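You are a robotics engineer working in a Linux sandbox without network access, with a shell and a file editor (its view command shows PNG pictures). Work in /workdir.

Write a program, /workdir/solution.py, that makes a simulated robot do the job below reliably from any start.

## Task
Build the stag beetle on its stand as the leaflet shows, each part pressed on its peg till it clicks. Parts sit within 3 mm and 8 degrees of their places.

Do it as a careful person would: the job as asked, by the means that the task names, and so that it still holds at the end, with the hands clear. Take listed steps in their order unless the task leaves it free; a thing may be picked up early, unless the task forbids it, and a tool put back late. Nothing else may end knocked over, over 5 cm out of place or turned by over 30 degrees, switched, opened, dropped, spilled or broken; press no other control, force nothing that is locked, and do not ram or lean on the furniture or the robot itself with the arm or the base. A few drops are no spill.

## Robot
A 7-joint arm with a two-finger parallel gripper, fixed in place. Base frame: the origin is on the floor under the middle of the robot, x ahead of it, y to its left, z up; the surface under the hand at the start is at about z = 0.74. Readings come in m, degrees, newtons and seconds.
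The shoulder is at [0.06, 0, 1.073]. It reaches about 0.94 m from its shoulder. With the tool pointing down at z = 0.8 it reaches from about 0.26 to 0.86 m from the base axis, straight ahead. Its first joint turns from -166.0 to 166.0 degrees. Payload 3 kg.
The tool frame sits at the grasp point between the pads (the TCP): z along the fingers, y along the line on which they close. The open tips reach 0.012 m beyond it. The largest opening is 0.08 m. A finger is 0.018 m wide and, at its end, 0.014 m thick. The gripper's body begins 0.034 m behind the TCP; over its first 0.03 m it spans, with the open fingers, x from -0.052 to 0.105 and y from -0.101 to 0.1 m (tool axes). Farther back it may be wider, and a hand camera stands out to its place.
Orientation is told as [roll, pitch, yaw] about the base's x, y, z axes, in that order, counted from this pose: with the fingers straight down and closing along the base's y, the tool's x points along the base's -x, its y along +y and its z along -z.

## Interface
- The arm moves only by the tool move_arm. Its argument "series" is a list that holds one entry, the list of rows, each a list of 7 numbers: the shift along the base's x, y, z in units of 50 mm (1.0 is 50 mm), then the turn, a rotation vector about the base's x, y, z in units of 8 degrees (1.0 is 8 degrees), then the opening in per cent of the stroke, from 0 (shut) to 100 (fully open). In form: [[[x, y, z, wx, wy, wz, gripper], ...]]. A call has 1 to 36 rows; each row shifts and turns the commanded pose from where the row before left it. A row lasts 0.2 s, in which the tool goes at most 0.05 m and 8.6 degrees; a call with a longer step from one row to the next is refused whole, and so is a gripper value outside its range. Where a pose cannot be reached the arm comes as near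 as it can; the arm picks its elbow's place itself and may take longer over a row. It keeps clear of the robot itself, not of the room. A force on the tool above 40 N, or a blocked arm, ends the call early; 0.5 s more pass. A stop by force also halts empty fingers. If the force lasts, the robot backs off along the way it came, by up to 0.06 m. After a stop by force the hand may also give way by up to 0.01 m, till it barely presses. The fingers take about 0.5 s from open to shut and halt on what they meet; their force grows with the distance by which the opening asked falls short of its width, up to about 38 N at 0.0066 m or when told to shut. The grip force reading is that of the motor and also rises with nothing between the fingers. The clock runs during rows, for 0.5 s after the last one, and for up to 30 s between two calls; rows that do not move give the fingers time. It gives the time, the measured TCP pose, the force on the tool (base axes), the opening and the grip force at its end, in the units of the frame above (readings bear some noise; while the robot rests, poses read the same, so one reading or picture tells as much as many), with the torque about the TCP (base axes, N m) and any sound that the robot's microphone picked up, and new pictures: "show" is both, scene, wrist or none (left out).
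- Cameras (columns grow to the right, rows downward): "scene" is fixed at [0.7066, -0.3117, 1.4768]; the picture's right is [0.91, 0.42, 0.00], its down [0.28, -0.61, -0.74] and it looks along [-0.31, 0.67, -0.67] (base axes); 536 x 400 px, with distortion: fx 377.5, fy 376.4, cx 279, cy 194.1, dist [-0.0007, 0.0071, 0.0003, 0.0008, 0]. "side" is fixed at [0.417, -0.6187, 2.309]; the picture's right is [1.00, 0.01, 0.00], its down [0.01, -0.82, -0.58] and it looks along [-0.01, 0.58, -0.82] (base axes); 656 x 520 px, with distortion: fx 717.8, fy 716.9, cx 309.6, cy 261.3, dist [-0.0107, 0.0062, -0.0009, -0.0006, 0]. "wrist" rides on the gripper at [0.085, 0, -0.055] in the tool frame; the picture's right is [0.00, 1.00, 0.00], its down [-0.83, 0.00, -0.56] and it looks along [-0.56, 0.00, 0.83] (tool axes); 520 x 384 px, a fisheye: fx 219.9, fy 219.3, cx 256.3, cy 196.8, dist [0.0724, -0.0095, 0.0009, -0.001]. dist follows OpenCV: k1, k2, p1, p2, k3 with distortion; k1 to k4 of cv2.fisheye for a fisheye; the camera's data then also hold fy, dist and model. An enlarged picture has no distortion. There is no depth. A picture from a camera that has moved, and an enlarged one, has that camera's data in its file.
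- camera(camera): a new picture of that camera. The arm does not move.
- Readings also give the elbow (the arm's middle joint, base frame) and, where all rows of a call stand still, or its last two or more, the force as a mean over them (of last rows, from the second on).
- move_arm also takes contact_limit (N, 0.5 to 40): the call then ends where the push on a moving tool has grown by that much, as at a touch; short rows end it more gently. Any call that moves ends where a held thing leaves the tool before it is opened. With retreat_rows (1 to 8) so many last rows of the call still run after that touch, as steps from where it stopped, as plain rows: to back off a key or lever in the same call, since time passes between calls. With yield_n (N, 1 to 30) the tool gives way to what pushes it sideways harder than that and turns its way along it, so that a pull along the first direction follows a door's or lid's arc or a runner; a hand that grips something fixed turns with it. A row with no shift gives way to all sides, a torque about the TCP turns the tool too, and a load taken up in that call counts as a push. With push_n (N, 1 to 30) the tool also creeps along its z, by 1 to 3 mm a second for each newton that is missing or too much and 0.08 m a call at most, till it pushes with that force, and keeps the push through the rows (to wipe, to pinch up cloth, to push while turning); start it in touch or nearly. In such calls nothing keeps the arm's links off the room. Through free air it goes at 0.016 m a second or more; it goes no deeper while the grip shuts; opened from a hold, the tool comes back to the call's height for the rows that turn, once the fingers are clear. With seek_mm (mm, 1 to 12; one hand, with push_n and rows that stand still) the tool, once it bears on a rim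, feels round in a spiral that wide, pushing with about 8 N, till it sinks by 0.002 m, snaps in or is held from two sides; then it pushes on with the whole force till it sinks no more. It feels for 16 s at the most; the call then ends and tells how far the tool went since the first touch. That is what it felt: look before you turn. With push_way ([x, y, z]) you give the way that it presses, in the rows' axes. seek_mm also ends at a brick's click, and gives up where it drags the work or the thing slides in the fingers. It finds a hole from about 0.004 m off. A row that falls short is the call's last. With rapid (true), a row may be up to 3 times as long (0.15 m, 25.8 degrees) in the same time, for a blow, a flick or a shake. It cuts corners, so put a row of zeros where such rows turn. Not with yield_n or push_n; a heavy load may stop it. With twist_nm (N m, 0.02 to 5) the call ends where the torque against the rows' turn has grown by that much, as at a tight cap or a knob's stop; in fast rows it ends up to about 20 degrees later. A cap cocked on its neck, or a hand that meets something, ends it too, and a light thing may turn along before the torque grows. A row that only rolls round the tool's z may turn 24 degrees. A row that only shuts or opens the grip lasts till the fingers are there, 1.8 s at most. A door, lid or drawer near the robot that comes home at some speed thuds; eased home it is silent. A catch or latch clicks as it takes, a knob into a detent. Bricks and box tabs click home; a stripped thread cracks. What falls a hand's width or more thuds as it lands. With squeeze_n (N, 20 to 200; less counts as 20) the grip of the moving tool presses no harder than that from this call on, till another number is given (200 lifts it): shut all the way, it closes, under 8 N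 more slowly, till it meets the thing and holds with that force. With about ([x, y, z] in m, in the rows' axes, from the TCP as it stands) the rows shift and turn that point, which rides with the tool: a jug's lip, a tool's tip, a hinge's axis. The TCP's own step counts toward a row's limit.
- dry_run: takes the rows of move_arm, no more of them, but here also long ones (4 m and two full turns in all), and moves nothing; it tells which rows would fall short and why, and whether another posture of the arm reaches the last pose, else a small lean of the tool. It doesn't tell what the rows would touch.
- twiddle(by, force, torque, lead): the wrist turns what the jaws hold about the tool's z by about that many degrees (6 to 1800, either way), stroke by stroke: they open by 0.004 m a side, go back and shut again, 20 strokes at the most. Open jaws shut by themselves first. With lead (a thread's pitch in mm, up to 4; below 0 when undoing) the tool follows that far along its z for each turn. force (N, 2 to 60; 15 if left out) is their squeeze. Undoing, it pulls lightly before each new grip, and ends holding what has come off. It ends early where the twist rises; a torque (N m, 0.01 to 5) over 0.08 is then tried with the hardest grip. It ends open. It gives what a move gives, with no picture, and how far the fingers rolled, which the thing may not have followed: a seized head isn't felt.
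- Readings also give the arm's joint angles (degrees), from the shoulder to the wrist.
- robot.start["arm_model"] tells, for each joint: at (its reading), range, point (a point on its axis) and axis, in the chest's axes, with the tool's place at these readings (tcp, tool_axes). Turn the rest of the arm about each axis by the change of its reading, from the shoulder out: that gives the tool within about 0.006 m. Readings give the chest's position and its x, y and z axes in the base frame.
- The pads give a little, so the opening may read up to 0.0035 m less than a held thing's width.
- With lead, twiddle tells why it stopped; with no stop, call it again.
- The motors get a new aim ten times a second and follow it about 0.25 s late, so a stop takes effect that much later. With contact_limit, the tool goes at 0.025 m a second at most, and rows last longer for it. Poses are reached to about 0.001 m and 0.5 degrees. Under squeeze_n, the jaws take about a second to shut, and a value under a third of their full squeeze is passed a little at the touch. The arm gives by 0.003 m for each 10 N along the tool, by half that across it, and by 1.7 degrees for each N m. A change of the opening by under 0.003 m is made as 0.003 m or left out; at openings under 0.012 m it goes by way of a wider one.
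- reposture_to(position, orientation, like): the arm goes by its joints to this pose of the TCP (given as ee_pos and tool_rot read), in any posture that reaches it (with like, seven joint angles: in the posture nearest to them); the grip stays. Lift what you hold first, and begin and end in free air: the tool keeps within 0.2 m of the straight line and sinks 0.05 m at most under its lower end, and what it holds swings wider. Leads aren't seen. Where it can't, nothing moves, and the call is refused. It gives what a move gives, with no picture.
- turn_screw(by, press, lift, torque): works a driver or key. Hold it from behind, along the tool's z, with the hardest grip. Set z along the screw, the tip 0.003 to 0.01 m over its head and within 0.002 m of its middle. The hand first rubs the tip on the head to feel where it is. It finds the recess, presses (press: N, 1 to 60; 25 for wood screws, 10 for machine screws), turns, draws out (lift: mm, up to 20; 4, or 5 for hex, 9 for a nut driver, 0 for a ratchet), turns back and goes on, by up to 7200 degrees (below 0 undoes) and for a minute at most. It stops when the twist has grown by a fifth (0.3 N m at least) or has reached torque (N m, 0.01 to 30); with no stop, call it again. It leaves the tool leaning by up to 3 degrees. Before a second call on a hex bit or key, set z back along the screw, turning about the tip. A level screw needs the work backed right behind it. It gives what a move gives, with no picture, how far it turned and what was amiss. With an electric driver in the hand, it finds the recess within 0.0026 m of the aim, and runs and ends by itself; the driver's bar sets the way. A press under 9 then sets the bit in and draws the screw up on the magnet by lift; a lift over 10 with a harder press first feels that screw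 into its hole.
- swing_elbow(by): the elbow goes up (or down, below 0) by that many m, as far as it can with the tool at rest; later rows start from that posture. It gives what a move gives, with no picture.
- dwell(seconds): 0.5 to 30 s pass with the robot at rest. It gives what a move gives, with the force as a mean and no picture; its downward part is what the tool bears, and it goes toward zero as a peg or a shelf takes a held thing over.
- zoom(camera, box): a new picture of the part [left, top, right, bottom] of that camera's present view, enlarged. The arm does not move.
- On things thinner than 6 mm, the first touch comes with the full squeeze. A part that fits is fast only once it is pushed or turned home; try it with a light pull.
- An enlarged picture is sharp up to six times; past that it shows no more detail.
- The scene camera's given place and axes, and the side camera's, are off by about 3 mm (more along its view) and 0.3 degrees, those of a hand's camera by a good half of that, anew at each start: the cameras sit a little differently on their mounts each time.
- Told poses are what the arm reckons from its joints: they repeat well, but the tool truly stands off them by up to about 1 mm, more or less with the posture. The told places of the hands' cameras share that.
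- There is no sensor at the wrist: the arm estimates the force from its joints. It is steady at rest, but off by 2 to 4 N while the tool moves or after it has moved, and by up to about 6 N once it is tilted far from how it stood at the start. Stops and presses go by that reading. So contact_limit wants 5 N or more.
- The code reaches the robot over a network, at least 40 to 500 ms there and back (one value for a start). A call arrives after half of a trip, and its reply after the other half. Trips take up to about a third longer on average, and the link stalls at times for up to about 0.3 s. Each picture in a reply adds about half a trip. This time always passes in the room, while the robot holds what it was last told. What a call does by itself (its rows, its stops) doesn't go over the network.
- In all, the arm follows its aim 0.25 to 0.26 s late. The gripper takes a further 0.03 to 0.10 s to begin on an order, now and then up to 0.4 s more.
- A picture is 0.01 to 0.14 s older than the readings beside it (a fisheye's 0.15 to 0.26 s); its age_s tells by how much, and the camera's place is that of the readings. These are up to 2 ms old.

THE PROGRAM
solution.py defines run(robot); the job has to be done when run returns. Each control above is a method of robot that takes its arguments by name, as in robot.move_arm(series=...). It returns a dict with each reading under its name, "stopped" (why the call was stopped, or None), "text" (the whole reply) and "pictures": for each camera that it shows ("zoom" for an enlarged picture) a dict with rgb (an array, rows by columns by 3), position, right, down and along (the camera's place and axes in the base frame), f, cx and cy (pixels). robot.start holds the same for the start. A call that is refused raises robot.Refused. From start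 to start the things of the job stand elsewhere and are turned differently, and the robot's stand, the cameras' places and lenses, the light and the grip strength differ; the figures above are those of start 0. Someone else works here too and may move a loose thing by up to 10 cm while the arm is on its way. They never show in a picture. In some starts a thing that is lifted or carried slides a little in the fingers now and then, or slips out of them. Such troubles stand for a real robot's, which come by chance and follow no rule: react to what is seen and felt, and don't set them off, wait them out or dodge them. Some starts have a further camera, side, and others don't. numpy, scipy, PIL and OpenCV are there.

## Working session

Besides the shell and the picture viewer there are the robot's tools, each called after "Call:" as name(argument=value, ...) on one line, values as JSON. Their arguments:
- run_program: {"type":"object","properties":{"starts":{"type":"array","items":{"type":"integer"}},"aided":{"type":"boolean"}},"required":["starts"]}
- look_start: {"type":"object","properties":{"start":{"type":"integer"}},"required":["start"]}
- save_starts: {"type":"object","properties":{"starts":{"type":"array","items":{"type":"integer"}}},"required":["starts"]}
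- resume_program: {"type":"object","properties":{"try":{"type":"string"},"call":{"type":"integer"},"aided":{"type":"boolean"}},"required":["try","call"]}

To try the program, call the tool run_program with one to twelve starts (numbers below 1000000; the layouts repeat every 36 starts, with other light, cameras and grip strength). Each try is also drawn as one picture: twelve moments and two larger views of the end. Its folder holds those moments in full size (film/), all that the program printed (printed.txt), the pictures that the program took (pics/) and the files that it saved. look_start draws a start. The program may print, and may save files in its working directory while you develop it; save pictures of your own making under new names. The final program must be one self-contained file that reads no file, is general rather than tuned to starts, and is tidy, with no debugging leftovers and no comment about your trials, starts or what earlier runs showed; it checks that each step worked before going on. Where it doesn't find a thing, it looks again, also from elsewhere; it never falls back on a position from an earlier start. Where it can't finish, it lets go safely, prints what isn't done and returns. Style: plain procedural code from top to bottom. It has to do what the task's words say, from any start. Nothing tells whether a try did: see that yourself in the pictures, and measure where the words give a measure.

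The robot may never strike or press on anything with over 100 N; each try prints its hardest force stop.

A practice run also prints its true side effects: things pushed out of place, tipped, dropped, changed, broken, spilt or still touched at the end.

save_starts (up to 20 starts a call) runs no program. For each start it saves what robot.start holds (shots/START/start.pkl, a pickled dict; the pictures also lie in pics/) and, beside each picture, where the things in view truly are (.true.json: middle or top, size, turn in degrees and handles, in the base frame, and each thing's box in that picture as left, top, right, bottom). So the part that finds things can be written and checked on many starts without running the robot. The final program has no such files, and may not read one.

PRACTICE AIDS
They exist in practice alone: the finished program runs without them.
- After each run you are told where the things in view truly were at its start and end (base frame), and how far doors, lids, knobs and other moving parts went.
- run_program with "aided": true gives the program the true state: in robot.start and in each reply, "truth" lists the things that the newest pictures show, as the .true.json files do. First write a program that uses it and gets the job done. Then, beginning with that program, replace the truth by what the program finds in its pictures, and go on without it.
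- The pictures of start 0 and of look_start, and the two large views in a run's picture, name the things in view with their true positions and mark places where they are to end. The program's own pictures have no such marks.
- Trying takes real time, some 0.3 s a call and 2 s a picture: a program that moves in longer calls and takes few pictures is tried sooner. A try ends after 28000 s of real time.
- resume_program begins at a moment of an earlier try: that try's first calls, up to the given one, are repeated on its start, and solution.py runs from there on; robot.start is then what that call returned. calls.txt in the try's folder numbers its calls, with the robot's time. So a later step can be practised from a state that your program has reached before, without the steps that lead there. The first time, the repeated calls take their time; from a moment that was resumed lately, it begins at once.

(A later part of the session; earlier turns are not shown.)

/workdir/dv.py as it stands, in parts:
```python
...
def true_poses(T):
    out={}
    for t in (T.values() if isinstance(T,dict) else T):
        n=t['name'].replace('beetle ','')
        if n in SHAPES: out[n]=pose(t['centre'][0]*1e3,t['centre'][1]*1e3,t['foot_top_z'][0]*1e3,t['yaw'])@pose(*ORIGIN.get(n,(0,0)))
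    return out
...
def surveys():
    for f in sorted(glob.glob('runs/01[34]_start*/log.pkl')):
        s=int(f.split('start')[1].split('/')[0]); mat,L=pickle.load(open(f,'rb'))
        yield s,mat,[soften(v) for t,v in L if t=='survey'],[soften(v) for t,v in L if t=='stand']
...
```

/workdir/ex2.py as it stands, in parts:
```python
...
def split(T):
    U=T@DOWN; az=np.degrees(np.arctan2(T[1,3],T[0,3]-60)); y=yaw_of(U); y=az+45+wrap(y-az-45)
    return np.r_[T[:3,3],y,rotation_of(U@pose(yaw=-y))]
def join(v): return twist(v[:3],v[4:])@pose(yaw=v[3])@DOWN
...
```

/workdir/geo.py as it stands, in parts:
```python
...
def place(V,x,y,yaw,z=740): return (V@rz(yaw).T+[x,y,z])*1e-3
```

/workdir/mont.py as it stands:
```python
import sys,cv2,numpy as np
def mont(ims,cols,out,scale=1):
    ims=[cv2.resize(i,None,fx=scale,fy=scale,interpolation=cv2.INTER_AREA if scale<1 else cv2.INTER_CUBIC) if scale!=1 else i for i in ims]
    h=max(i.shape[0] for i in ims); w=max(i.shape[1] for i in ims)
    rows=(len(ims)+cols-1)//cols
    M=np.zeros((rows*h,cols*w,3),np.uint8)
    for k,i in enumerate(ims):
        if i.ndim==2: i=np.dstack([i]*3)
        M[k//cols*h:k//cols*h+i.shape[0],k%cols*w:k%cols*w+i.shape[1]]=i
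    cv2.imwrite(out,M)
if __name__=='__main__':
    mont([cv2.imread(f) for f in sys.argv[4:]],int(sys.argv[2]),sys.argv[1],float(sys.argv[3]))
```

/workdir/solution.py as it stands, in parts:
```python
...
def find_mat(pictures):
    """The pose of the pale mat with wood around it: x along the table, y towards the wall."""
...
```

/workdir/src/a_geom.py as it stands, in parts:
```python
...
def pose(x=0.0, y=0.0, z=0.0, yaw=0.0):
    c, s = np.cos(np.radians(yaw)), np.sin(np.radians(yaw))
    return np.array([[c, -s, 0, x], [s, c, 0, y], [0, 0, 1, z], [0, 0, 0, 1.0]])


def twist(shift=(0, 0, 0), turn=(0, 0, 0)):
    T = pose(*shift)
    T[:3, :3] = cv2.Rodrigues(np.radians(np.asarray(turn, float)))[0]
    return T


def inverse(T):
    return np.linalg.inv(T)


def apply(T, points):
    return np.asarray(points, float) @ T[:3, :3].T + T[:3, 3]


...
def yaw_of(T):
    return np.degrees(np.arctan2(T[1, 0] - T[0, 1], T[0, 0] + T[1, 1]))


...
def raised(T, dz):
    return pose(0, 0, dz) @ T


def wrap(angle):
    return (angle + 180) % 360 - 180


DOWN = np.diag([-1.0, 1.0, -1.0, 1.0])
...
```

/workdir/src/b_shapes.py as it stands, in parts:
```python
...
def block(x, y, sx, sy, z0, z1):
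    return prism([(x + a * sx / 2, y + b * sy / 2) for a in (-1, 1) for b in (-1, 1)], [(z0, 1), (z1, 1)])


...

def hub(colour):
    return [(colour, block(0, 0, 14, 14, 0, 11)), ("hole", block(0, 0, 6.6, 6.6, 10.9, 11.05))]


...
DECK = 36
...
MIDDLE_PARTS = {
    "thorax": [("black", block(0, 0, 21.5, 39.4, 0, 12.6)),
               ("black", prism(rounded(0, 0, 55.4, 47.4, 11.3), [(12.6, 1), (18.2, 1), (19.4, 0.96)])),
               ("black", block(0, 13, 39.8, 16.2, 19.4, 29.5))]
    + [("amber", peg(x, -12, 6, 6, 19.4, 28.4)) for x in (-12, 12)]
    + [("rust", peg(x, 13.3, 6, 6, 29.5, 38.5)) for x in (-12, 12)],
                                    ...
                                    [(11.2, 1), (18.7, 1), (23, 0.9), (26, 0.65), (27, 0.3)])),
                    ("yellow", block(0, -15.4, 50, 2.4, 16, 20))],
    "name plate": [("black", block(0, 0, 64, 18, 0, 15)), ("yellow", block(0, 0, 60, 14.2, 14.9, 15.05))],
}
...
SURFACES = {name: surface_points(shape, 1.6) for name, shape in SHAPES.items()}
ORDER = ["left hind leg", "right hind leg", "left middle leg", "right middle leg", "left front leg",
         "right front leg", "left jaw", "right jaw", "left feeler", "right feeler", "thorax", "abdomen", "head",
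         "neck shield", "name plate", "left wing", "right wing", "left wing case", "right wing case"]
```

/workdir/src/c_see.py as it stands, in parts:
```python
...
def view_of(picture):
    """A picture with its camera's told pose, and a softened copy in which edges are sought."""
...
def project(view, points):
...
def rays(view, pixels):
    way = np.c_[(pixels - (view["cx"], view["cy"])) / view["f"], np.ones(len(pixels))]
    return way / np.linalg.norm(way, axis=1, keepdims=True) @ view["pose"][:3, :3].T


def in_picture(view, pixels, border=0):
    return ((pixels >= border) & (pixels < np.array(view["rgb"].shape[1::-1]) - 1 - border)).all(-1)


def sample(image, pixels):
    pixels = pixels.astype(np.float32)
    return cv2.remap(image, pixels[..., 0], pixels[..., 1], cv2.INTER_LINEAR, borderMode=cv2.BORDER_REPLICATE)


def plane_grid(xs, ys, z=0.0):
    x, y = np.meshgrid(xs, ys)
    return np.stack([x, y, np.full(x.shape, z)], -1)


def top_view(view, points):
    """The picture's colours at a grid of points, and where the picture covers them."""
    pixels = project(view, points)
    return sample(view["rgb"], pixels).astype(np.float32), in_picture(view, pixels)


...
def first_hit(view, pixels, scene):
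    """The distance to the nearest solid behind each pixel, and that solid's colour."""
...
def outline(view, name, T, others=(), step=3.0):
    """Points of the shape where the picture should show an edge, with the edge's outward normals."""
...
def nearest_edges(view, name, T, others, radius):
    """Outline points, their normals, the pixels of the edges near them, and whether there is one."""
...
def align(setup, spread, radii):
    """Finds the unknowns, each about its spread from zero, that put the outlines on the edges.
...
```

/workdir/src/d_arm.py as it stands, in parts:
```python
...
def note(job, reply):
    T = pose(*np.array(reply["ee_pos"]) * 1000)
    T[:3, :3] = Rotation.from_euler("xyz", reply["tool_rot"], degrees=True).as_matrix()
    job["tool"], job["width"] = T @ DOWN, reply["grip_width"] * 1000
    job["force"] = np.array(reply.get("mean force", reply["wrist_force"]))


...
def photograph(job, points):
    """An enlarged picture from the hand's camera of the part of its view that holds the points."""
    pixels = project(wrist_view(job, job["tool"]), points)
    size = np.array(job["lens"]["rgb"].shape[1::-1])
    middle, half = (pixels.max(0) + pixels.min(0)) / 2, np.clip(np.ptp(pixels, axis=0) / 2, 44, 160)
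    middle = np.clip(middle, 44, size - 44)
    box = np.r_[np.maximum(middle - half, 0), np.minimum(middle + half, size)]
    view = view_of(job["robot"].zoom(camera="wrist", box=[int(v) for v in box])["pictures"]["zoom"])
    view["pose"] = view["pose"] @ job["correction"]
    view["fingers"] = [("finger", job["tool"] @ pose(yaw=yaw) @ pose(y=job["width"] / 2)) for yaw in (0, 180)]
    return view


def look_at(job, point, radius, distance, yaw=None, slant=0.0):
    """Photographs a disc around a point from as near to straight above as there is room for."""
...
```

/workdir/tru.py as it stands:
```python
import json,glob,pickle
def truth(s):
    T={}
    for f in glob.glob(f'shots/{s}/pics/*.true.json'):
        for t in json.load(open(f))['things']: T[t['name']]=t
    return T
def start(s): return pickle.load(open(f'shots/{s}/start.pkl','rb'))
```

```bash
cd /workdir; cat > src/c_see2.py <<'E'


# ---------------------------------------------------------------- recognising parts

# Log of red over green, log of green over blue and log brightness, against the mat; then the hue's tolerance.
PAINTS = {"black": (0.09, 0.01, -1.0, 0.1), "brown": (0.19, 0.05, -0.75, 0.07), "rust": (0.42, 0.11, -0.85, 0.11),
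          "wood": (0.26, 0.3, -0.3, 0.07), "amber": (0.25, 0.48, -0.22, 0.1), "yellow": (0.17, 0.56, -0.1, 0.14),
          "red": (0.78, 0.04, -0.55, 0.2), "blue": (-0.22, -0.43, -0.45, 0.17), "green": (-0.43, 0.4, -0.65, 0.18),
          "white": (0.08, 0.02, -0.1, 0.1)}
LETTERING = "PLACEHOLDER"


def tones(rgb, white):
    r, g, b = np.moveaxis(np.log(rgb / white + 0.08), -1, 0)
    return np.stack([r - g, g - b, (r + g + b) / 3], -1)


def expose(view, cast):
    """Notes the colour that the mat has in this picture, going by the mat and the wood in it."""
    rgb = cv2.resize(view["rgb"], None, fx=0.2, fy=0.2, interpolation=cv2.INTER_AREA).reshape(-1, 3)
    view["white"] = cast * np.percentile(rgb.mean(1), 80)
    for _ in range(2):
        t = tones(rgb, view["white"])
        level = np.r_[t[(abs(t[:, :2]) < 0.045).all(1), 2] - 0.08,
                      t[(abs(t[:, :2] - PAINTS["wood"][:2]) < 0.07).all(1), 2] + 0.28]
        if len(level) > 100:
            view["white"] = view["white"] * np.exp(np.percentile(level, 60))


def likeness(t, colour):
    hue_a, hue_b, light, tolerance = PAINTS[colour]
    hue = ((t[..., 0] - hue_a) ** 2 + (t[..., 1] - hue_b) ** 2) / tolerance ** 2
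    return np.exp(-0.5 * hue - 0.5 * (np.maximum(abs(t[..., 2] - light) - 0.2, 0) / 0.25) ** 2)


def middle_of(name):
    return (SURFACES[name].max(0) + SURFACES[name].min(0)) / 2


def radius_of(name):
    return np.linalg.norm(SURFACES[name] - middle_of(name), axis=1).max()


def painted_points(view, name, T, others=()):
    """For each colour of the shape, pixels well inside its visible patches."""
    pixels = project(view, apply(T, SURFACES[name]))
    low, high = pixels.min(0).clip(0, 2000), pixels.max(0).clip(1, 2000)
    step = max(np.sqrt(np.prod(high - low)) / 90, 0.5)
    grid = plane_grid(np.arange(low[0], high[0] + step, step), np.arange(low[1], high[1] + step, step))[..., :2]
    depth, colours = first_hit(view, grid.reshape(-1, 2), [(name, T)])
    colours[first_hit(view, grid.reshape(-1, 2), others)[0] < depth] = ""
    patches = {}
    for colour in sorted(set(colours) & set(PAINTS)):
        patch = (colours.reshape(grid.shape[:2]) == colour) & in_picture(view, grid)
        inside = grid[cv2.erode(patch.astype(np.uint8), np.ones((3, 3)), borderValue=0) > 0]
        if len(inside) > 3:
            patches[colour] = inside
    return patches


def edge_share(view, name, T, others=()):
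    """The share of the outline that lies on edges, and the length of outline in view, in mm."""
    scale = view["f"] / np.linalg.norm(apply(T, middle_of(name)) - view["pose"][:3, 3])
    slack = max(0.55 * scale, 1.0)
    points, _, edges, ok = nearest_edges(view, name, T, others, np.ceil(2 * slack))
    miss = np.linalg.norm(project(view, apply(T, points)) - edges, axis=1)
    return (ok * np.exp(-0.5 * (miss / slack) ** 2)).sum() / max(len(ok), 1), 3 * len(ok) / scale


def agreement(view, name, T, others=()):
    """How well the picture shows the shape at this pose, from 0 to 1."""
    paint = [likeness(tones(sample(view["rgb"], pixels[None, ::len(pixels) // 500 + 1]), view["white"]), colour).mean()
             for colour, pixels in painted_points(view, name, T, others).items()]
    if not paint:
        return 0.0
    return edge_share(view, name, T, others)[0] * np.sqrt(np.mean(np.minimum(np.array(paint) / 0.6, 1)))


def settle(views, name, T, others=(), reach=5.0):
    """Fits the place and the turn of a shape that lies flat, from a pose up to the reach off."""
    middle = pose(*middle_of(name))
    scale = views[0]["f"] / np.linalg.norm(apply(T, middle[:3, 3]) - views[0]["pose"][:3, 3])

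    def moved(x):
        return T @ middle @ pose(x[0], x[1], 0, x[2]) @ inverse(middle)

    radii = np.round(np.geomspace(max(reach * scale, 3), 2, 5))
    return moved(align(lambda x: [(v, name, moved(x), [*others, *v["fingers"]]) for v in views], (reach,) * 3, radii))


def template(name):
    """The top view as marks: (channel, weight, x, y), where a channel is a colour or an edge's direction."""
    middle = middle_of(name)
    view = {"pose": pose(*middle + (0, 0, 1000)) @ DOWN, "f": 2000.0, "cx": 300, "cy": 300,
            "rgb": np.zeros((600, 600, 3))}
    points, normals = outline(view, name, np.eye(4))
    picked = np.linspace(0, len(points) - 1, 44).astype(int)
    marks = [(np.degrees(np.arctan2(ny, -nx)), 0.5 / 44, *(p - middle)[:2])
             for p, (nx, ny) in zip(points[picked], normals[picked])]
    patches = painted_points(view, name, np.eye(4))
    for colour, pixels in patches.items():
        n = int(np.clip(np.sqrt(len(pixels)) / 2, 6, 18))
        picked = np.random.default_rng(0).choice(len(pixels), n)
        marks += [(colour, 0.5 / len(patches) / n, (300 - u) / 2, (v - 300) / 2) for u, v in pixels[picked]]
    return marks


TEMPLATES = {name: template(name) for name in ["stand"] + ORDER}


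def channels(view, points):
    """Maps of each colour's likeness and each edge direction, at every second point of a 1 mm grid."""
    rgb, seen = top_view(view, points)
    seen &= ~np.isfinite(first_hit(view, project(view, points[::4, ::4]).reshape(-1, 2), view["fingers"])[0]).reshape(
        points[::4, ::4].shape[:2]).repeat(4, 0).repeat(4, 1)[:len(seen), :seen.shape[1]]
    t = tones(cv2.GaussianBlur(rgb, (0, 0), 0.7), view["white"]).astype(np.float32)
    maps = {colour: cv2.dilate(likeness(t, colour) * seen, np.ones((3, 3))) for colour in PAINTS}
    gx, gy = (cv2.Sobel(t * np.float32([1.5, 1.5, 1]), -1, *d) / 8 for d in ((1, 0), (0, 1)))
    xx, yy, xy = (gx * gx).sum(-1), (gy * gy).sum(-1), (gx * gy).sum(-1)
    strength, direction = np.clip(np.sqrt(xx + yy) / 0.08 - 0.2, 0, 1) * seen, np.arctan2(2 * xy, xx - yy)
    for k in range(12):
        fits = np.exp(6 * (np.cos(direction - np.radians(30 * k)) - 1))
        maps[k] = cv2.dilate((strength * fits).astype(np.float32), np.ones((4, 4)))
    return {key: np.pad((image[::2, ::2] * 255).astype(np.uint16), 70) for key, image in maps.items()}


def candidates(view, mat, names):
    """For each name, the few (score, pose) at which its top view fits the picture best."""
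    height, width = view["rgb"].shape[:2]
    way, eye = rays(view, np.array([(0, 0), (width, 0), (0, height), (width, height)])), view["pose"][:3, 3]
    ground = apply(inverse(mat), eye + way * ((mat[2, 3] - eye[2]) / np.minimum(way[:, 2], -0.3))[:, None])[:, :2]
    low, high = np.maximum(ground.min(0), (-680, -230)), np.minimum(ground.max(0), (680, 280))
    found, maps = {name: [] for name in names}, {}
    if (high - low < 20).any():
        return found
    for name in names:
        level = 37 if name == "stand" else 18 if name in MIDDLE_PARTS else 7
        grid = plane_grid(np.arange(low[0], high[0]), np.arange(low[1], high[1]), level)
        if level not in maps:
            maps[level] = channels(view, apply(mat, grid))
        grid = grid[::2, ::2]
        rows, columns = grid.shape[:2]
        peaks = []
        for yaw in range(0, 360, 5 if radius_of(name) > 45 else 8):
            total = np.zeros((rows, columns), np.uint16)
            spots = 70 + np.round(apply(pose(yaw=yaw), [(*m[2:], 0) for m in TEMPLATES[name]]) / 2).astype(int)
            for (key, weight, _, _), (u, v, _) in zip(TEMPLATES[name], spots):
                key = key if key in PAINTS else round((key + yaw) / 15) % 12
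                total += maps[level][key][v:v + rows, u:u + columns] * round(weight * 220)
            for _ in range(2):
                _, score, _, (u, v) = cv2.minMaxLoc(total)
                peaks.append((score / 255 / 220, *grid[v, u, :2], yaw))
                cv2.circle(total, (u, v), 10, 0, -1)
        kept = []
        for peak in sorted(peaks, reverse=True):
            if len(kept) < 4 and all(np.hypot(*np.subtract(peak, k)[1:3]) > 15 or abs(wrap(peak[3] - k[3])) > 25
                                     for k in kept):
                kept.append(peak)
        found[name] = [(score, mat @ pose(x, y, 0, yaw) @ pose(*-middle_of(name)[:2])) for score, x, y, yaw in kept]
    return found
E
mv src/c_see2.py src/e_find.py
cat >> dv.py <<'E'
def get_cast(mat,V):
    g=apply(mat,plane_grid(np.arange(-410,411,5),np.arange(-140,141,5)))
    w=np.median(np.vstack([(lambda r,s:(r/r.mean(-1,keepdims=True))[s&(r.max(-1)<250)])(*top_view(v,g)) for v in V]),0)
    return w/w.mean()
E
cat > t3.py <<'E'
exec(open('dv.py').read())
out={}
for s,mat,V,_ in surveys():
    if len(sys.argv)>1 and str(s) not in sys.argv[1:]: continue
    P=true_poses(tru.truth(s)); cast=get_cast(mat,V); t=time.time(); H=[]
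    for i,v in enumerate(V):
        expose(v,cast)
        for n,cs in candidates(v,mat,['stand']+ORDER).items():
            H+=[(n,i,sc,T) for sc,T in cs]
    t1=time.time()-t; R=[]
    for n in ['stand']+ORDER:
        for _,i,sc,T in sorted([h for h in H if h[0]==n],key=lambda h:-h[2])[:6]:
            T2=settle([V[i]],n,T); R.append((n,i,sc,T2,agreement(V[i],n,T2,V[i]['fingers'])))
    out[s]=R; line=[]
    for n in ['stand']+ORDER:
        r=[x for x in R if x[0]==n]; ref=P.get(n,max(r,key=lambda x:x[4])[3])
        good=[np.linalg.norm(apply(x[3],middle_of(n))-apply(ref,middle_of(n)))<5 and abs(wrap(yaw_of(x[3])-yaw_of(ref)))<8 for x in r]
        f=lambda k,g:int(100*max([x[k] for x,a in zip(r,good) if a==g]+[0]))
        line.append(f"{''.join(w[:2] for w in n.split())} {f(2,True)}/{f(2,False)} {f(4,True)}/{f(4,False)}")
    print(s,round(t1),round(time.time()-t),' | '.join(line),flush=True)
E
python3 t3.py 0 35 & python3 t3.py 1 13; wait
```

```text
1 8 10 st 76/38 73/18 | lehile 85/53 86/48 | rihile 78/52 86/40 | lemile 84/58 80/49 | rimile 79/64 88/50 | lefrle 87/88 93/84 | rifrle 84/58 90/51 | leja 65/61 65/33 | rija 70/61 72/35 | lefe 83/54 93/46 | rife 81/56 91/44 | th 62/56 76/39 | ab 67/73 67/52 | he 76/63 89/42 | nesh 77/57 66/42 | napl 58/58 66/66 | lewi 64/62 74/66 | riwi 64/50 68/42 | lewica 79/79 90/65 | riwica 80/74 78/68
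35 9 12 st 82/70 85/83 | lehile 84/56 89/47 | rihile 78/51 90/51 | lemile 84/59 91/50 | rimile 86/59 93/52 | lefrle 86/60 95/53 | rifrle 83/59 93/54 | leja 65/67 54/57 | rija 73/62 86/31 | lefe 84/83 90/94 | rife 72/54 87/45 | th 75/59 81/39 | ab 75/73 78/46 | he 77/58 87/37 | nesh 65/55 47/52 | napl 48/50 34/34 | lewi 64/64 71/74 | riwi 65/48 71/53 | lewica 0/77 0/91 | riwica 77/76 89/61
13 9 11 st 77/43 74/20 | lehile 83/53 87/45 | rihile 81/49 85/47 | lemile 80/57 86/48 | rimile 78/59 90/55 | lefrle 83/60 91/46 | rifrle 85/65 88/53 | leja 67/61 80/32 | rija 66/62 71/35 | lefe 80/54 93/44 | rife 82/51 87/48 | th 74/54 73/41 | ab 74/73 80/48 | he 82/63 89/44 | nesh 0/74 0/55 | napl 60/62 84/84 | lewi 64/48 76/31 | riwi 65/49 62/44 | lewica 81/82 75/84 | riwica 79/77 85/59
0 8 11 st 80/36 74/18 | lehile 82/55 88/43 | rihile 83/50 87/47 | lemile 80/59 93/50 | rimile 84/61 93/52 | lefrle 86/61 93/52 | rifrle 84/60 94/54 | leja 77/63 70/33 | rija 72/65 77/37 | lefe 82/52 94/39 | rife 77/52 93/35 | th 75/56 78/42 | ab 80/70 94/57 | he 75/55 84/37 | nesh 0/74 0/78 | napl 61/58 85/84 | lewi 63/53 74/34 | riwi 67/49 67/51 | lewica 74/79 94/70 | riwica 79/75 86/67
```

```bash
cd /workdir; cat >> dv.py <<'E'
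def crop(v,n,T,size=220,others=[],text=''):
    px=project(v,apply(T,SURFACES[n])); c=(px.max(0)+px.min(0))/2; h=max(np.ptp(px,axis=0))/2*1.25; k=size/2/h
    M=np.array([[k,0,size/2-k*c[0]],[0,k,size/2-k*c[1]]]); im=cv2.warpAffine(np.ascontiguousarray(v['rgb'][:,:,::-1]),M,(size,size),flags=cv2.INTER_CUBIC)
    P,N=outline(v,n,T,list(others)+v.get('fingers',[]))
    for p in project(v,apply(T,P))*k+M[:,2]: cv2.circle(im,(int(p[0]*16),int(p[1]*16)),12,(255,255,0),-1,cv2.LINE_AA,4)
    cv2.putText(im,text,(2,12),0,.42,(0,0,255)); return im
E
cat >> t3.py <<'E'
ims=[]
for s,mat,V,_ in surveys():
    if s in out:
        for v in V: expose(v,get_cast(mat,V))
        P=true_poses(tru.truth(s))
        for n in ('neck shield','name plate','left jaw','left wing','left wing case','thorax'):
            x=max([x for x in out[s] if x[0]==n],key=lambda x:x[4]); d=inverse(P[n])@x[3]
            ims.append(crop(V[x[1]],n,x[3],260,text=f'{s} {x[4]:.2f} {d[:2,3].round()} {yaw_of(d):.0f}'))
mont(ims,6,'v/a.png')
E
python3 t3.py 0 35 13 1 >/dev/null
```

```text
(no output)
```

View /workdir/v/a.png

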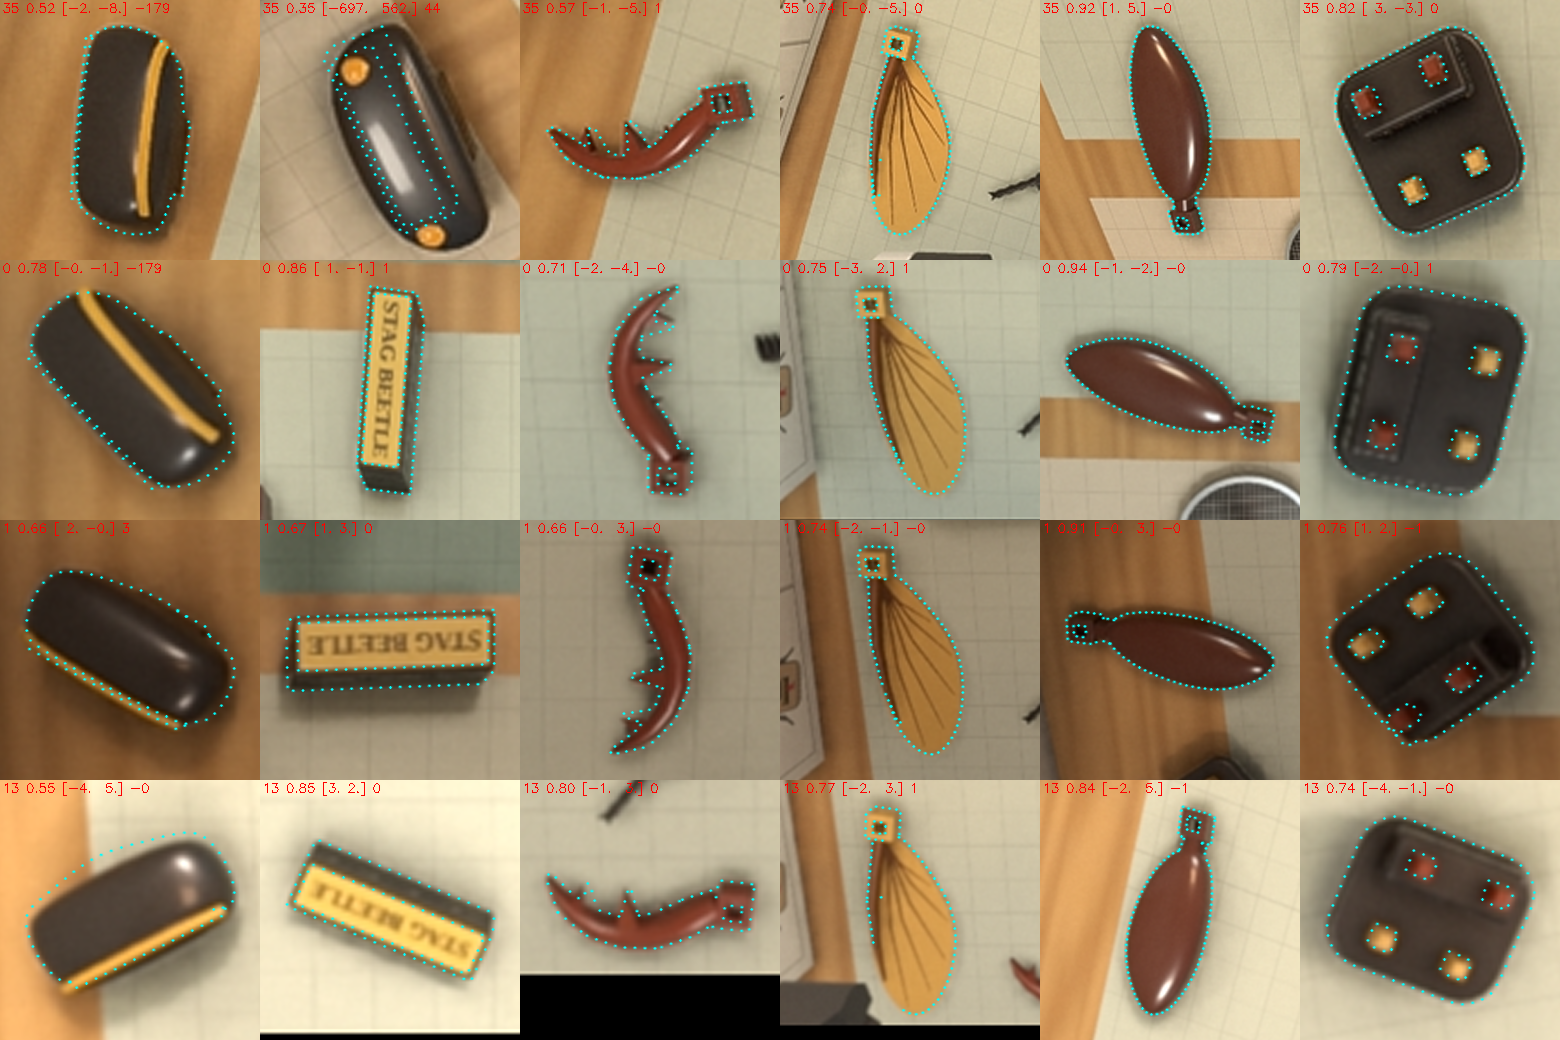

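```bash
cd /workdir; cat >> dv.py <<'E'
def calib(views,S):
    def setup(x): return [({**v,'pose':v['pose']@twist(x[:3],x[3:6])},'stand',S@pose(*x[6:]),v['fingers']) for v in views]
    x=align(setup,(2,2,2,.2,.2,.2,4,4,1,2),(14,10,7,5,3,2,2)); return x,[edge_share(*it)[0] for it in setup(x)]
def oldsets(name):
    out=[]
    for f in ('cal7.pkl','cal7b.pkl','cal16.pkl'):
        L,T,x=pickle.load(open(f,'rb')); P=true_poses(T)
        if name not in P: continue
        V=[]
        for l in L:
            if l[0].replace('beetle ','')==name:
                v=view_of(l[1]['pictures']['zoom']); v['pose']=v['pose']@twist(x[:3],x[3:6]); v['fingers']=[]
                if in_picture(v,project(v,apply(P[name],middle_of(name))),60): V.append(v)
        if V: out.append((V,raised(P[name],x[9]-740)))
    return out
E
cat > t4.py <<'E'
exec(open('dv.py').read())
for s,mat,V,C in surveys():
    P=true_poses(tru.truth(s)); t=time.time(); x,q=calib(C,P['stand']); t=time.time()-t
    E=[]
    for v in V: v['pose']=v['pose']@twist(x[:3],x[3:6])
    for n,T in P.items():
        if 'leg' in n or 'case' in n or 'thor' in n:
            v=min(V,key=lambda v:np.linalg.norm(v['pose'][:2,3]-T[:2,3])); E.append((apply(settle([v],n,raised(T,x[8])),middle_of(n))-apply(T,middle_of(n)))[:2])
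    print(s,x.round(2),np.round(q,2),'parts',np.mean(E,0).round(1),np.std(E,0).round(1),round(t,1))
ims=[]
for V,T in oldsets('neck shield'):
    T=settle(V,'neck shield',T); ims+=[crop(v,'neck shield',T,380) for v in V]
mont(ims,4,'v/a.png')
E
python3 t4.py
```

```text
24 [ 0.91 -2.01  2.6  -0.19  0.02  0.14  0.06 -1.17 -0.53 -0.2 ] [0.82 0.78 0.87 0.93] parts [-0.1  0.6] [0.6 1. ] 0.2
35 [-3.2  -1.25 -1.78 -0.11  0.04  0.05  0.5  -1.68 -0.22 -0.01] [0.89 0.83 0.87 0.94] parts [-1.3  0. ] [0.7 0.6] 0.2
0 [-0.11 -2.18  2.68  0.08  0.03  0.06  0.87 -0.88  0.14 -0.4 ] [0.69 0.77 0.82 0.83] parts [ 0.6 -0.3] [0.5 0.7] 0.2
1 [-0.66 -2.59 -0.21 -0.11  0.31 -0.4  -0.27 -0.91 -0.75 -0.08] [0.91 0.76 0.85 0.95] parts [-0.5  0.6] [1.2 0.8] 0.2
13 [ 1.48 -0.9   1.3  -0.17  0.04  0.34 -0.97 -0.6   0.4  -0.73] [0.85 0.74 0.9  0.94] parts [0.1 1.4] [0.9 0.9] 0.2
23 [ 0.37 -1.37  0.79 -0.19 -0.05 -0.21  0.34 -0.64  0.35  0.13] [0.88 0.78 0.84 0.94] parts [-0.8  0.2] [0.5 0.8] 0.2
25 [-0.94 -1.04  4.8  -0.02  0.06  0.04  1.67 -1.73  0.38  0.45] [0.89 0.77 0.85 0.95] parts [ 1.1 -0.9] [0.5 0.7] 0.2
27 [-0.27  0.88  0.72  0.01 -0.12 -0.08  0.21 -1.27  0.44  0.49] [0.77 0.78 0.84 0.91] parts [-0.5 -0.5] [0.8 0.8] 0.2
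31 [-1.07  0.83 -1.99 -0.14  0.02  0.31 -0.71 -1.37  0.24  0.23] [0.72 0.78 0.33 0.67] parts [-1.1 -1.1] [0.9 0.7] 0.2
34 [-0.12 -1.97  6.81 -0.08  0.23 -0.3   1.19 -2.3  -0.65  0.13] [0.8  0.79 0.82 0.94] parts [-0.5 -0.8] [0.7 0.5] 0.2
```

View /workdir/v/a.png

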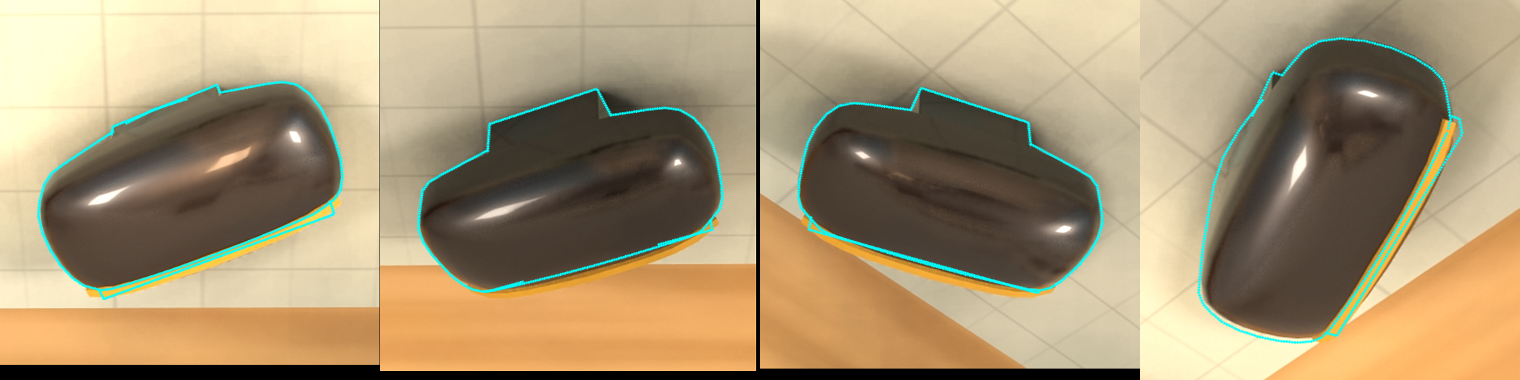

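```bash
cd /workdir; python3 - <<'E'
exec(open('dv.py').read())
ims=[]
for V,T in oldsets('name plate'):
    T=settle(V,'name plate',T)
    for v in V[:2]:
        g=apply(T,plane_grid(np.arange(-32,32,.125),np.arange(9,-9,-.125),15)); ims.append(top_view(v,g)[0].astype(np.uint8)[:,:,::-1])
V,T=oldsets('name plate')[0]; T=settle(V,'name plate',T)
g=top_view(V[0],apply(T,plane_grid(np.arange(-28,28,.1)+.05,np.arange(4,-4,-.1)-.05,15)))[0][...,1]
g=cv2.resize(g,(56,4),interpolation=cv2.INTER_AREA); g=np.round(9*(g.max()-g)/np.ptp(g)).astype(int)
print([''.join(map(str,r)) for r in g])
mont(ims,2,'v/a.png')
E
```

```text
['11221122221121111122111122211122111111111111111100111110', '18322329331466117511311166292392231842322471328100173120', '12475119213438419313621167375293411843211471128101174310', '14332125314113512433411144342353232532311352125223143231']
```

View /workdir/v/a.png

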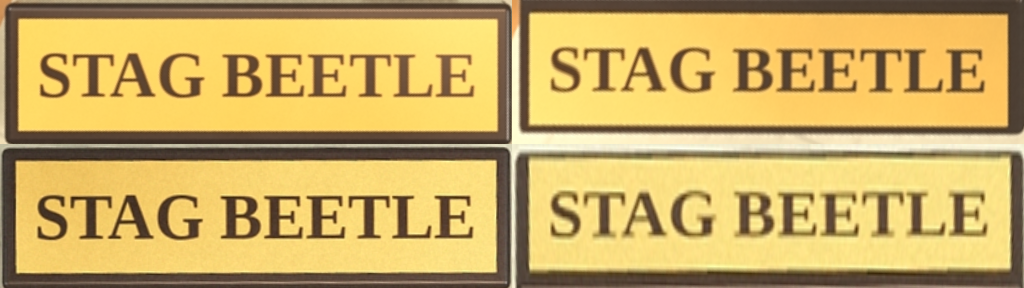

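```bash
cd /workdir; python3 - <<'E'
exec(open('dv.py').read())
V,T=oldsets('name plate')[1]; T=settle(V,'name plate',T)
g=top_view(V[0],apply(T,plane_grid(np.arange(-28,28,.1)+.05,np.arange(3,-3,-.1)-.05,15)))[0][...,1]
g=cv2.resize(g,(56,3),interpolation=cv2.INTER_AREA); g=np.round(9*(g.max()-g)/np.ptp(g)).astype(int)
rows=[''.join(map(str,r)) for r in g]
s=open('src/e_find.py').read()
s=s.replace('LETTERING = "PLACEHOLDER"','# The darkness of the words STAG BEETLE, in cells 1 mm wide and 2 mm high.\nLETTERING = ["%s",\n             "%s",\n             "%s"]'%tuple(rows))
s=s.replace('''"white": (0.08, 0.02, -0.1, 0.1)}''','''"white": (0.08, 0.02, -0.1, 0.1), "label": (0.15, 0.5, -0.1, 0.16)}''')
s=s.replace('''    return np.exp(-0.5 * hue - 0.5 * (np.maximum(abs(t[..., 2] - light) - 0.2, 0) / 0.25) ** 2)
''','''    alike = np.exp(-0.5 * hue - 0.5 * (np.maximum(abs(t[..., 2] - light) - 0.2, 0) / 0.25) ** 2)
    glare = 0.8 * (t[..., 2] > 0.17) if colour == "label" else 0
    return np.maximum(alike, glare)
''')
s=s.replace('level = 37 if name == "stand" else 18 if name in MIDDLE_PARTS else 7','level = {"stand": 37, "name plate": 12}.get(name, 18 if name in MIDDLE_PARTS else 7)')
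s+='''

def lettering_match(view, T):
    """How well the name plate's words read the right way up at this pose, from -1 to 1."""
    label = top_view(view, apply(T, plane_grid(np.arange(-30, 30, 0.25), np.arange(5, -5, -0.25), 15)))[0]
    words = np.array([[int(c) for c in row] for row in LETTERING], np.float32).repeat(8, 0).repeat(4, 1)
    return cv2.matchTemplate(cv2.GaussianBlur(-label.sum(-1), (0, 0), 1.5), words, cv2.TM_CCOEFF_NORMED).max()


def overlap(name, T, other, U):
    """Whether two things would lie in the same place."""
    if np.linalg.norm(apply(T, middle_of(name)) - apply(U, middle_of(other))) > radius_of(name) + radius_of(other):
        return False
    a, b = ({*map(tuple, apply(V, SURFACES[n])[:, :2] // 3)} for n, V in ((name, T), (other, U)))
    return len(a & b) > 0.4 * min(len(a), len(b))


def recognise(views, mat, names, known):
    """The poses of those named things that the pictures show, apart from where the known things lie."""
    rough = {name: [] for name in names}
    for view in views:
        for name, found in candidates(view, mat, names).items():
            rough[name] += [(score, T, view) for score, T in found]
    rated = []
    for name in names:
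        free = [c for c in rough[name] if not any(overlap(name, c[1], *thing) for thing in known.items())]
        for _, T, view in sorted(free, key=lambda c: -c[0])[:8]:
            T = settle([view], name, T)
            rated.append((agreement(view, name, T, view["fingers"]), name, T))
    poses = {}
    for score, name, T in sorted(rated, key=lambda r: -r[0]):
        if score > 0.45 and name not in poses and not any(overlap(name, T, *thing) for thing in poses.items()):
            poses[name] = T
    return poses
'''
open('src/e_find.py','w').write(s)
s=open('src/b_shapes.py').read()
s=s.replace('("yellow", block(0, 0, 60, 14.2','("label", block(0, 0, 60, 14.2')
s=s.replace('''("yellow", block(0, -15.4, 50, 2.4, 16, 20))],''','''("yellow", cord([(0, -15.5, 22), (12, -15.2, 21.2), (25, -14.2, 18.5)], 1.2))],''')
s=s.replace('''def hub(colour):''','''def cord(half, r):
    """A thin cord along a path and its mirror image."""
    return np.array([(side * x, y + a, z + b) for x, y, z in half for side in (-1, 1)
                     for a, b in ((r, 0), (-r, 0), (0, r), (0, -r))])


def hub(colour):''')
open('src/b_shapes.py','w').write(s)
E
cat > src/f_survey.py <<'E'


# ---------------------------------------------------------------- getting to know the table

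def begin(robot):
    """The job's state, with a cautious guess of the room that holds until the room is measured."""
    job = {"robot": robot, "poses": {}, "fitted": [], "held": None, "correction": np.eye(4), "cast": np.ones(3),
           "opening": 80.0, "wall": 250.0, "mat": find_mat(robot.start["pictures"])}
    note(job, robot.start)
    job["aim"] = job["tool"]
    job["lens"] = view_of(robot.start["pictures"]["wrist"])
    job["mount"] = inverse(job["tool"]) @ job["lens"]["pose"]
    x, z, _ = plane_grid(np.arange(-800, 801, 15), np.arange(0, 321, 15)).reshape(-1, 3).T
    beside = plane_grid(np.r_[-700:-470:20, 480:701:20], np.arange(-160, 200, 20), 200).reshape(-1, 3)
    job["room"] = apply(job["mat"], np.vstack([np.c_[x, 160 + 0.27 * z, z], beside]))
    return job


def overview(job, y=35):
    """Pictures from high above, all along the table."""
    side = np.sign(apply(inverse(job["mat"]), job["tool"][:3, 3])[0]) or 1
    views = [look_at(job, apply(job["mat"], (side * x, y, 0)), 235, 400, yaw_of(job["mat"]) + 180)
             for x in (510, 350, 180, 0, -180, -350, -510)]
    return [view for view in views if view]


def colour_cast(views, mat):
    """The mat's hue under this light."""
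    grid = apply(mat, plane_grid(np.arange(-410, 411, 5), np.arange(-140, 141, 5)))
    colours = np.vstack([rgb[seen & (rgb.max(-1) < 250)] for rgb, seen in (top_view(view, grid) for view in views)])
    return np.median(colours / (colours.mean(1, keepdims=True) + 1e-6), axis=0)


def calibrate(job):
    """Finds how the camera really sits on the hand, and the table's height, from pictures of the bare stand."""
    stand = job["poses"]["stand"]
    views = [look_at(job, apply(stand, (0, 30, DECK)), 55, 190, yaw_of(stand) + turn, slant)
             for turn, slant in ((160, 32), (90, 0), (90, 38), (20, 32))]
    views = [view for view in views if view]
    if len(views) < 3:
        return False
    stand = settle(views, "stand", stand, reach=8)

    def setup(x):
        return [({**view, "pose": view["pose"] @ twist(x[:3], x[3:6])}, "stand", stand @ pose(*x[6:]), view["fingers"])
                for view in views]

    x = align(setup, (2, 2, 3, 0.2, 0.2, 0.2, 4, 4, 1, 2), (24, 18, 14, 10, 7, 5, 3, 2, 2))
    if min(edge_share(*item)[0] for item in setup(x)) < 0.5:
        return False
    job["correction"] = job["correction"] @ twist(x[:3], x[3:6])
    job["poses"]["stand"] = stand @ pose(*x[6:])
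    job["mat"][2, 3] = job["poses"]["stand"][2, 3]
    return True
E
python3 - <<'E'
s=open('/workdir/src/d_arm.py').read()
s=s.replace('''for yaw in (0, 180)]
    return view''','''for yaw in (0, 180)]
    expose(view, job["cast"])
    return view''')
open('/workdir/src/d_arm.py','w').write(s)
E
cat > ex4.py <<'E'
import pickle
def run(robot):
    job=begin(robot); V=overview(job); job["cast"]=colour_cast(V,job["mat"])
    for v in V: expose(v,job["cast"])
    job["poses"]=recognise(V,job["mat"],["stand"],{}); print(calibrate(job))
    for v in V: v["pose"]=v["pose"]@job["correction"]
    job["poses"].update(recognise(V,job["mat"],ORDER,job["poses"])); print(len(job["poses"]))
    r=apply(inverse(job["mat"]),job["room"]); job["room"]=job["room"][(r[:,2]<199)|(r[:,2]>201)|(abs(r[:,0])>530)]
    L={}
    for n,T in sorted(job["poses"].items(),key=lambda t:apply(inverse(job["mat"]),t[1][:3,3])[0]):
        c=apply(T,middle_of(n)); x,y,_=apply(inverse(job["mat"]),c)
        if abs(x)>410 or y>140 or n.startswith("left") and n[5:] not in ("jaw","feeler","wing case") or n=="stand": continue
        r=radius_of(n); az=np.degrees(np.arctan2(c[1],c[0]-60)); L[n]=(T,[])
        for dy,sl in ((0,0),(-80,48),(-20,50),(45,48),(110,48),(175,45)):
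            if sl and n not in MIDDLE_PARTS and dy in (-20,110): continue
            v=look_at(job,c,r*1.08,max(165,r*3.6),az+dy,sl)
            if v: v.pop("soft"); L[n][1].append(v)
    print({n:len(v[1]) for n,v in L.items()},robot.dwell(seconds=.5)["joint angles"])
    pickle.dump(L,open("log.pkl","wb"))
E
cat src/[a-f]_*.py ex4.py > solution.py
```

```text
(no output)
```

Call:
run_program(starts=[33,28], aided=true)

```text
start 33: the program ran to its end; ended at 326 s after 135 calls; force stops 0; side effects: none; picture: runs/015_start33/film.png
truly, at the start (base frame, m): beetle stand middle [0.29, 0.338, 0.762], turned -40.0 degrees; beetle abdomen middle [0.58, 0.013, 0.751], turned -1.0 degrees; beetle thorax middle [0.001, 0.551, 0.759], turned 54.0 degrees; neck shield middle [0.657, 0.31, 0.754], turned 5.0 degrees; beetle head middle [0.08, 0.661, 0.752], turned -17.0 degrees; name plate middle [0.447, 0.068, 0.747], turned -44.0 degrees; left front leg middle [0.244, 0.474, 0.746], turned -37.0 degrees; left middle leg middle [0.109, 0.499, 0.746], turned -40.0 degrees; left hind leg middle [0.152, 0.4, 0.746], turned -75.0 degrees; left jaw middle [0.198, 0.541, 0.746], turned -48.0 degrees; left feeler middle [0.161, 0.587, 0.746], turned -44.0 degrees; left wing middle [0.311, 0.556, 0.745], turned -41.0 degrees; left wing case middle [0.166, 0.725, 0.748], turned 125.0 degrees; right front leg middle [0.439, 0.284, 0.746], turned -47.0 degrees; right middle leg middle [0.487, 0.127, 0.746], turned -42.0 degrees; right hind leg middle [0.37, 0.189, 0.746], turned -9.0 degrees
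truly, at the end (base frame, m): beetle stand middle [0.29, 0.338, 0.762], turned -40.0 degrees; beetle abdomen middle [0.58, 0.013, 0.751], turned -1.0 degrees; beetle thorax middle [0.001, 0.551, 0.759], turned 54.0 degrees; neck shield middle [0.657, 0.31, 0.754], turned 5.0 degrees; beetle head middle [0.08, 0.661, 0.752], turned -17.0 degrees; name plate middle [0.447, 0.068, 0.747], turned -44.0 degrees; left front leg middle [0.244, 0.474, 0.746], turned -37.0 degrees; left middle leg middle [0.109, 0.499, 0.746], turned -40.0 degrees; left hind leg middle [0.152, 0.4, 0.746], turned -75.0 degrees; left jaw middle [0.198, 0.541, 0.746], turned -48.0 degrees; left feeler middle [0.161, 0.587, 0.746], turned -44.0 degrees; left wing middle [0.311, 0.556, 0.745], turned -41.0 degrees; left wing case middle [0.166, 0.725, 0.748], turned 125.0 degrees; right front leg middle [0.439, 0.284, 0.746], turned -47.0 degrees; right middle leg middle [0.487, 0.127, 0.746], turned -42.0 degrees; right hind leg middle [0.37, 0.189, 0.746], turned -9.0 degrees
True
20
{'left wing case': 4, 'head': 6, 'thorax': 6, 'left feeler': 4, 'left jaw': 4, 'right wing': 4, 'right front leg': 4, 'right hind leg': 4, 'right jaw': 4, 'right middle leg': 4, 'name plate': 6, 'right wing case': 4} [-17.1, 29.5, 26.9, 117.5, -7.8, 31.9, -58.3]

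start 28: the program ran to its end; ended at 270 s after 125 calls; force stops 0; side effects: none; picture: runs/015_start28/film.png
truly, at the start (base frame, m): beetle stand middle [0.315, 0.431, 0.762], turned -41.0 degrees; beetle abdomen middle [0.552, 0.068, 0.751], turned -11.0 degrees; beetle thorax middle [0.012, 0.642, 0.759], turned 120.0 degrees; neck shield middle [0.555, 0.189, 0.754], turned -15.0 degrees; beetle head middle [0.198, 0.734, 0.752], turned -46.0 degrees; name plate middle [0.711, 0.23, 0.747], turned 82.0 degrees; left front leg middle [0.244, 0.544, 0.746], turned -37.0 degrees; left middle leg middle [0.106, 0.567, 0.746], turned -53.0 degrees; left hind leg middle [0.152, 0.47, 0.746], turned -75.0 degrees; left jaw middle [0.198, 0.611, 0.746], turned -51.0 degrees; left feeler middle [0.127, 0.666, 0.746], turned -73.0 degrees; left wing middle [0.308, 0.632, 0.745], turned -35.0 degrees; left wing case middle [0.235, 0.799, 0.748], turned -57.0 degrees; right front leg middle [0.453, 0.36, 0.746], turned -59.0 degrees; right middle leg middle [0.425, 0.166, 0.746], turned -36.0 degrees; right hind leg middle [0.332, 0.283, 0.746], turned -45.0 degrees
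truly, at the end (base frame, m): beetle stand middle [0.315, 0.431, 0.762], turned -41.0 degrees; beetle abdomen middle [0.552, 0.068, 0.751], turned -11.0 degrees; beetle thorax middle [0.012, 0.642, 0.759], turned 120.0 degrees; neck shield middle [0.555, 0.189, 0.754], turned -15.0 degrees; beetle head middle [0.198, 0.734, 0.752], turned -46.0 degrees; name plate middle [0.711, 0.23, 0.747], turned 82.0 degrees; left front leg middle [0.244, 0.544, 0.746], turned -37.0 degrees; left middle leg middle [0.106, 0.567, 0.746], turned -53.0 degrees; left hind leg middle [0.152, 0.47, 0.746], turned -75.0 degrees; left jaw middle [0.198, 0.611, 0.746], turned -51.0 degrees; left feeler middle [0.127, 0.666, 0.746], turned -73.0 degrees; left wing middle [0.308, 0.632, 0.745], turned -35.0 degrees; left wing case middle [0.235, 0.799, 0.748], turned -57.0 degrees; right front leg middle [0.453, 0.36, 0.746], turned -59.0 degrees; right middle leg middle [0.425, 0.166, 0.746], turned -36.0 degrees; right hind leg middle [0.332, 0.283, 0.746], turned -45.0 degrees
True
20
{'thorax': 6, 'head': 6, 'left feeler': 4, 'left jaw': 4, 'right hind leg': 4, 'right wing': 4, 'right front leg': 4, 'right middle leg': 4, 'right jaw': 4, 'neck shield': 6, 'right feeler': 4} [-12.7, 43.7, 37.2, 102.8, -26.9, 53.2, -141.0]
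```

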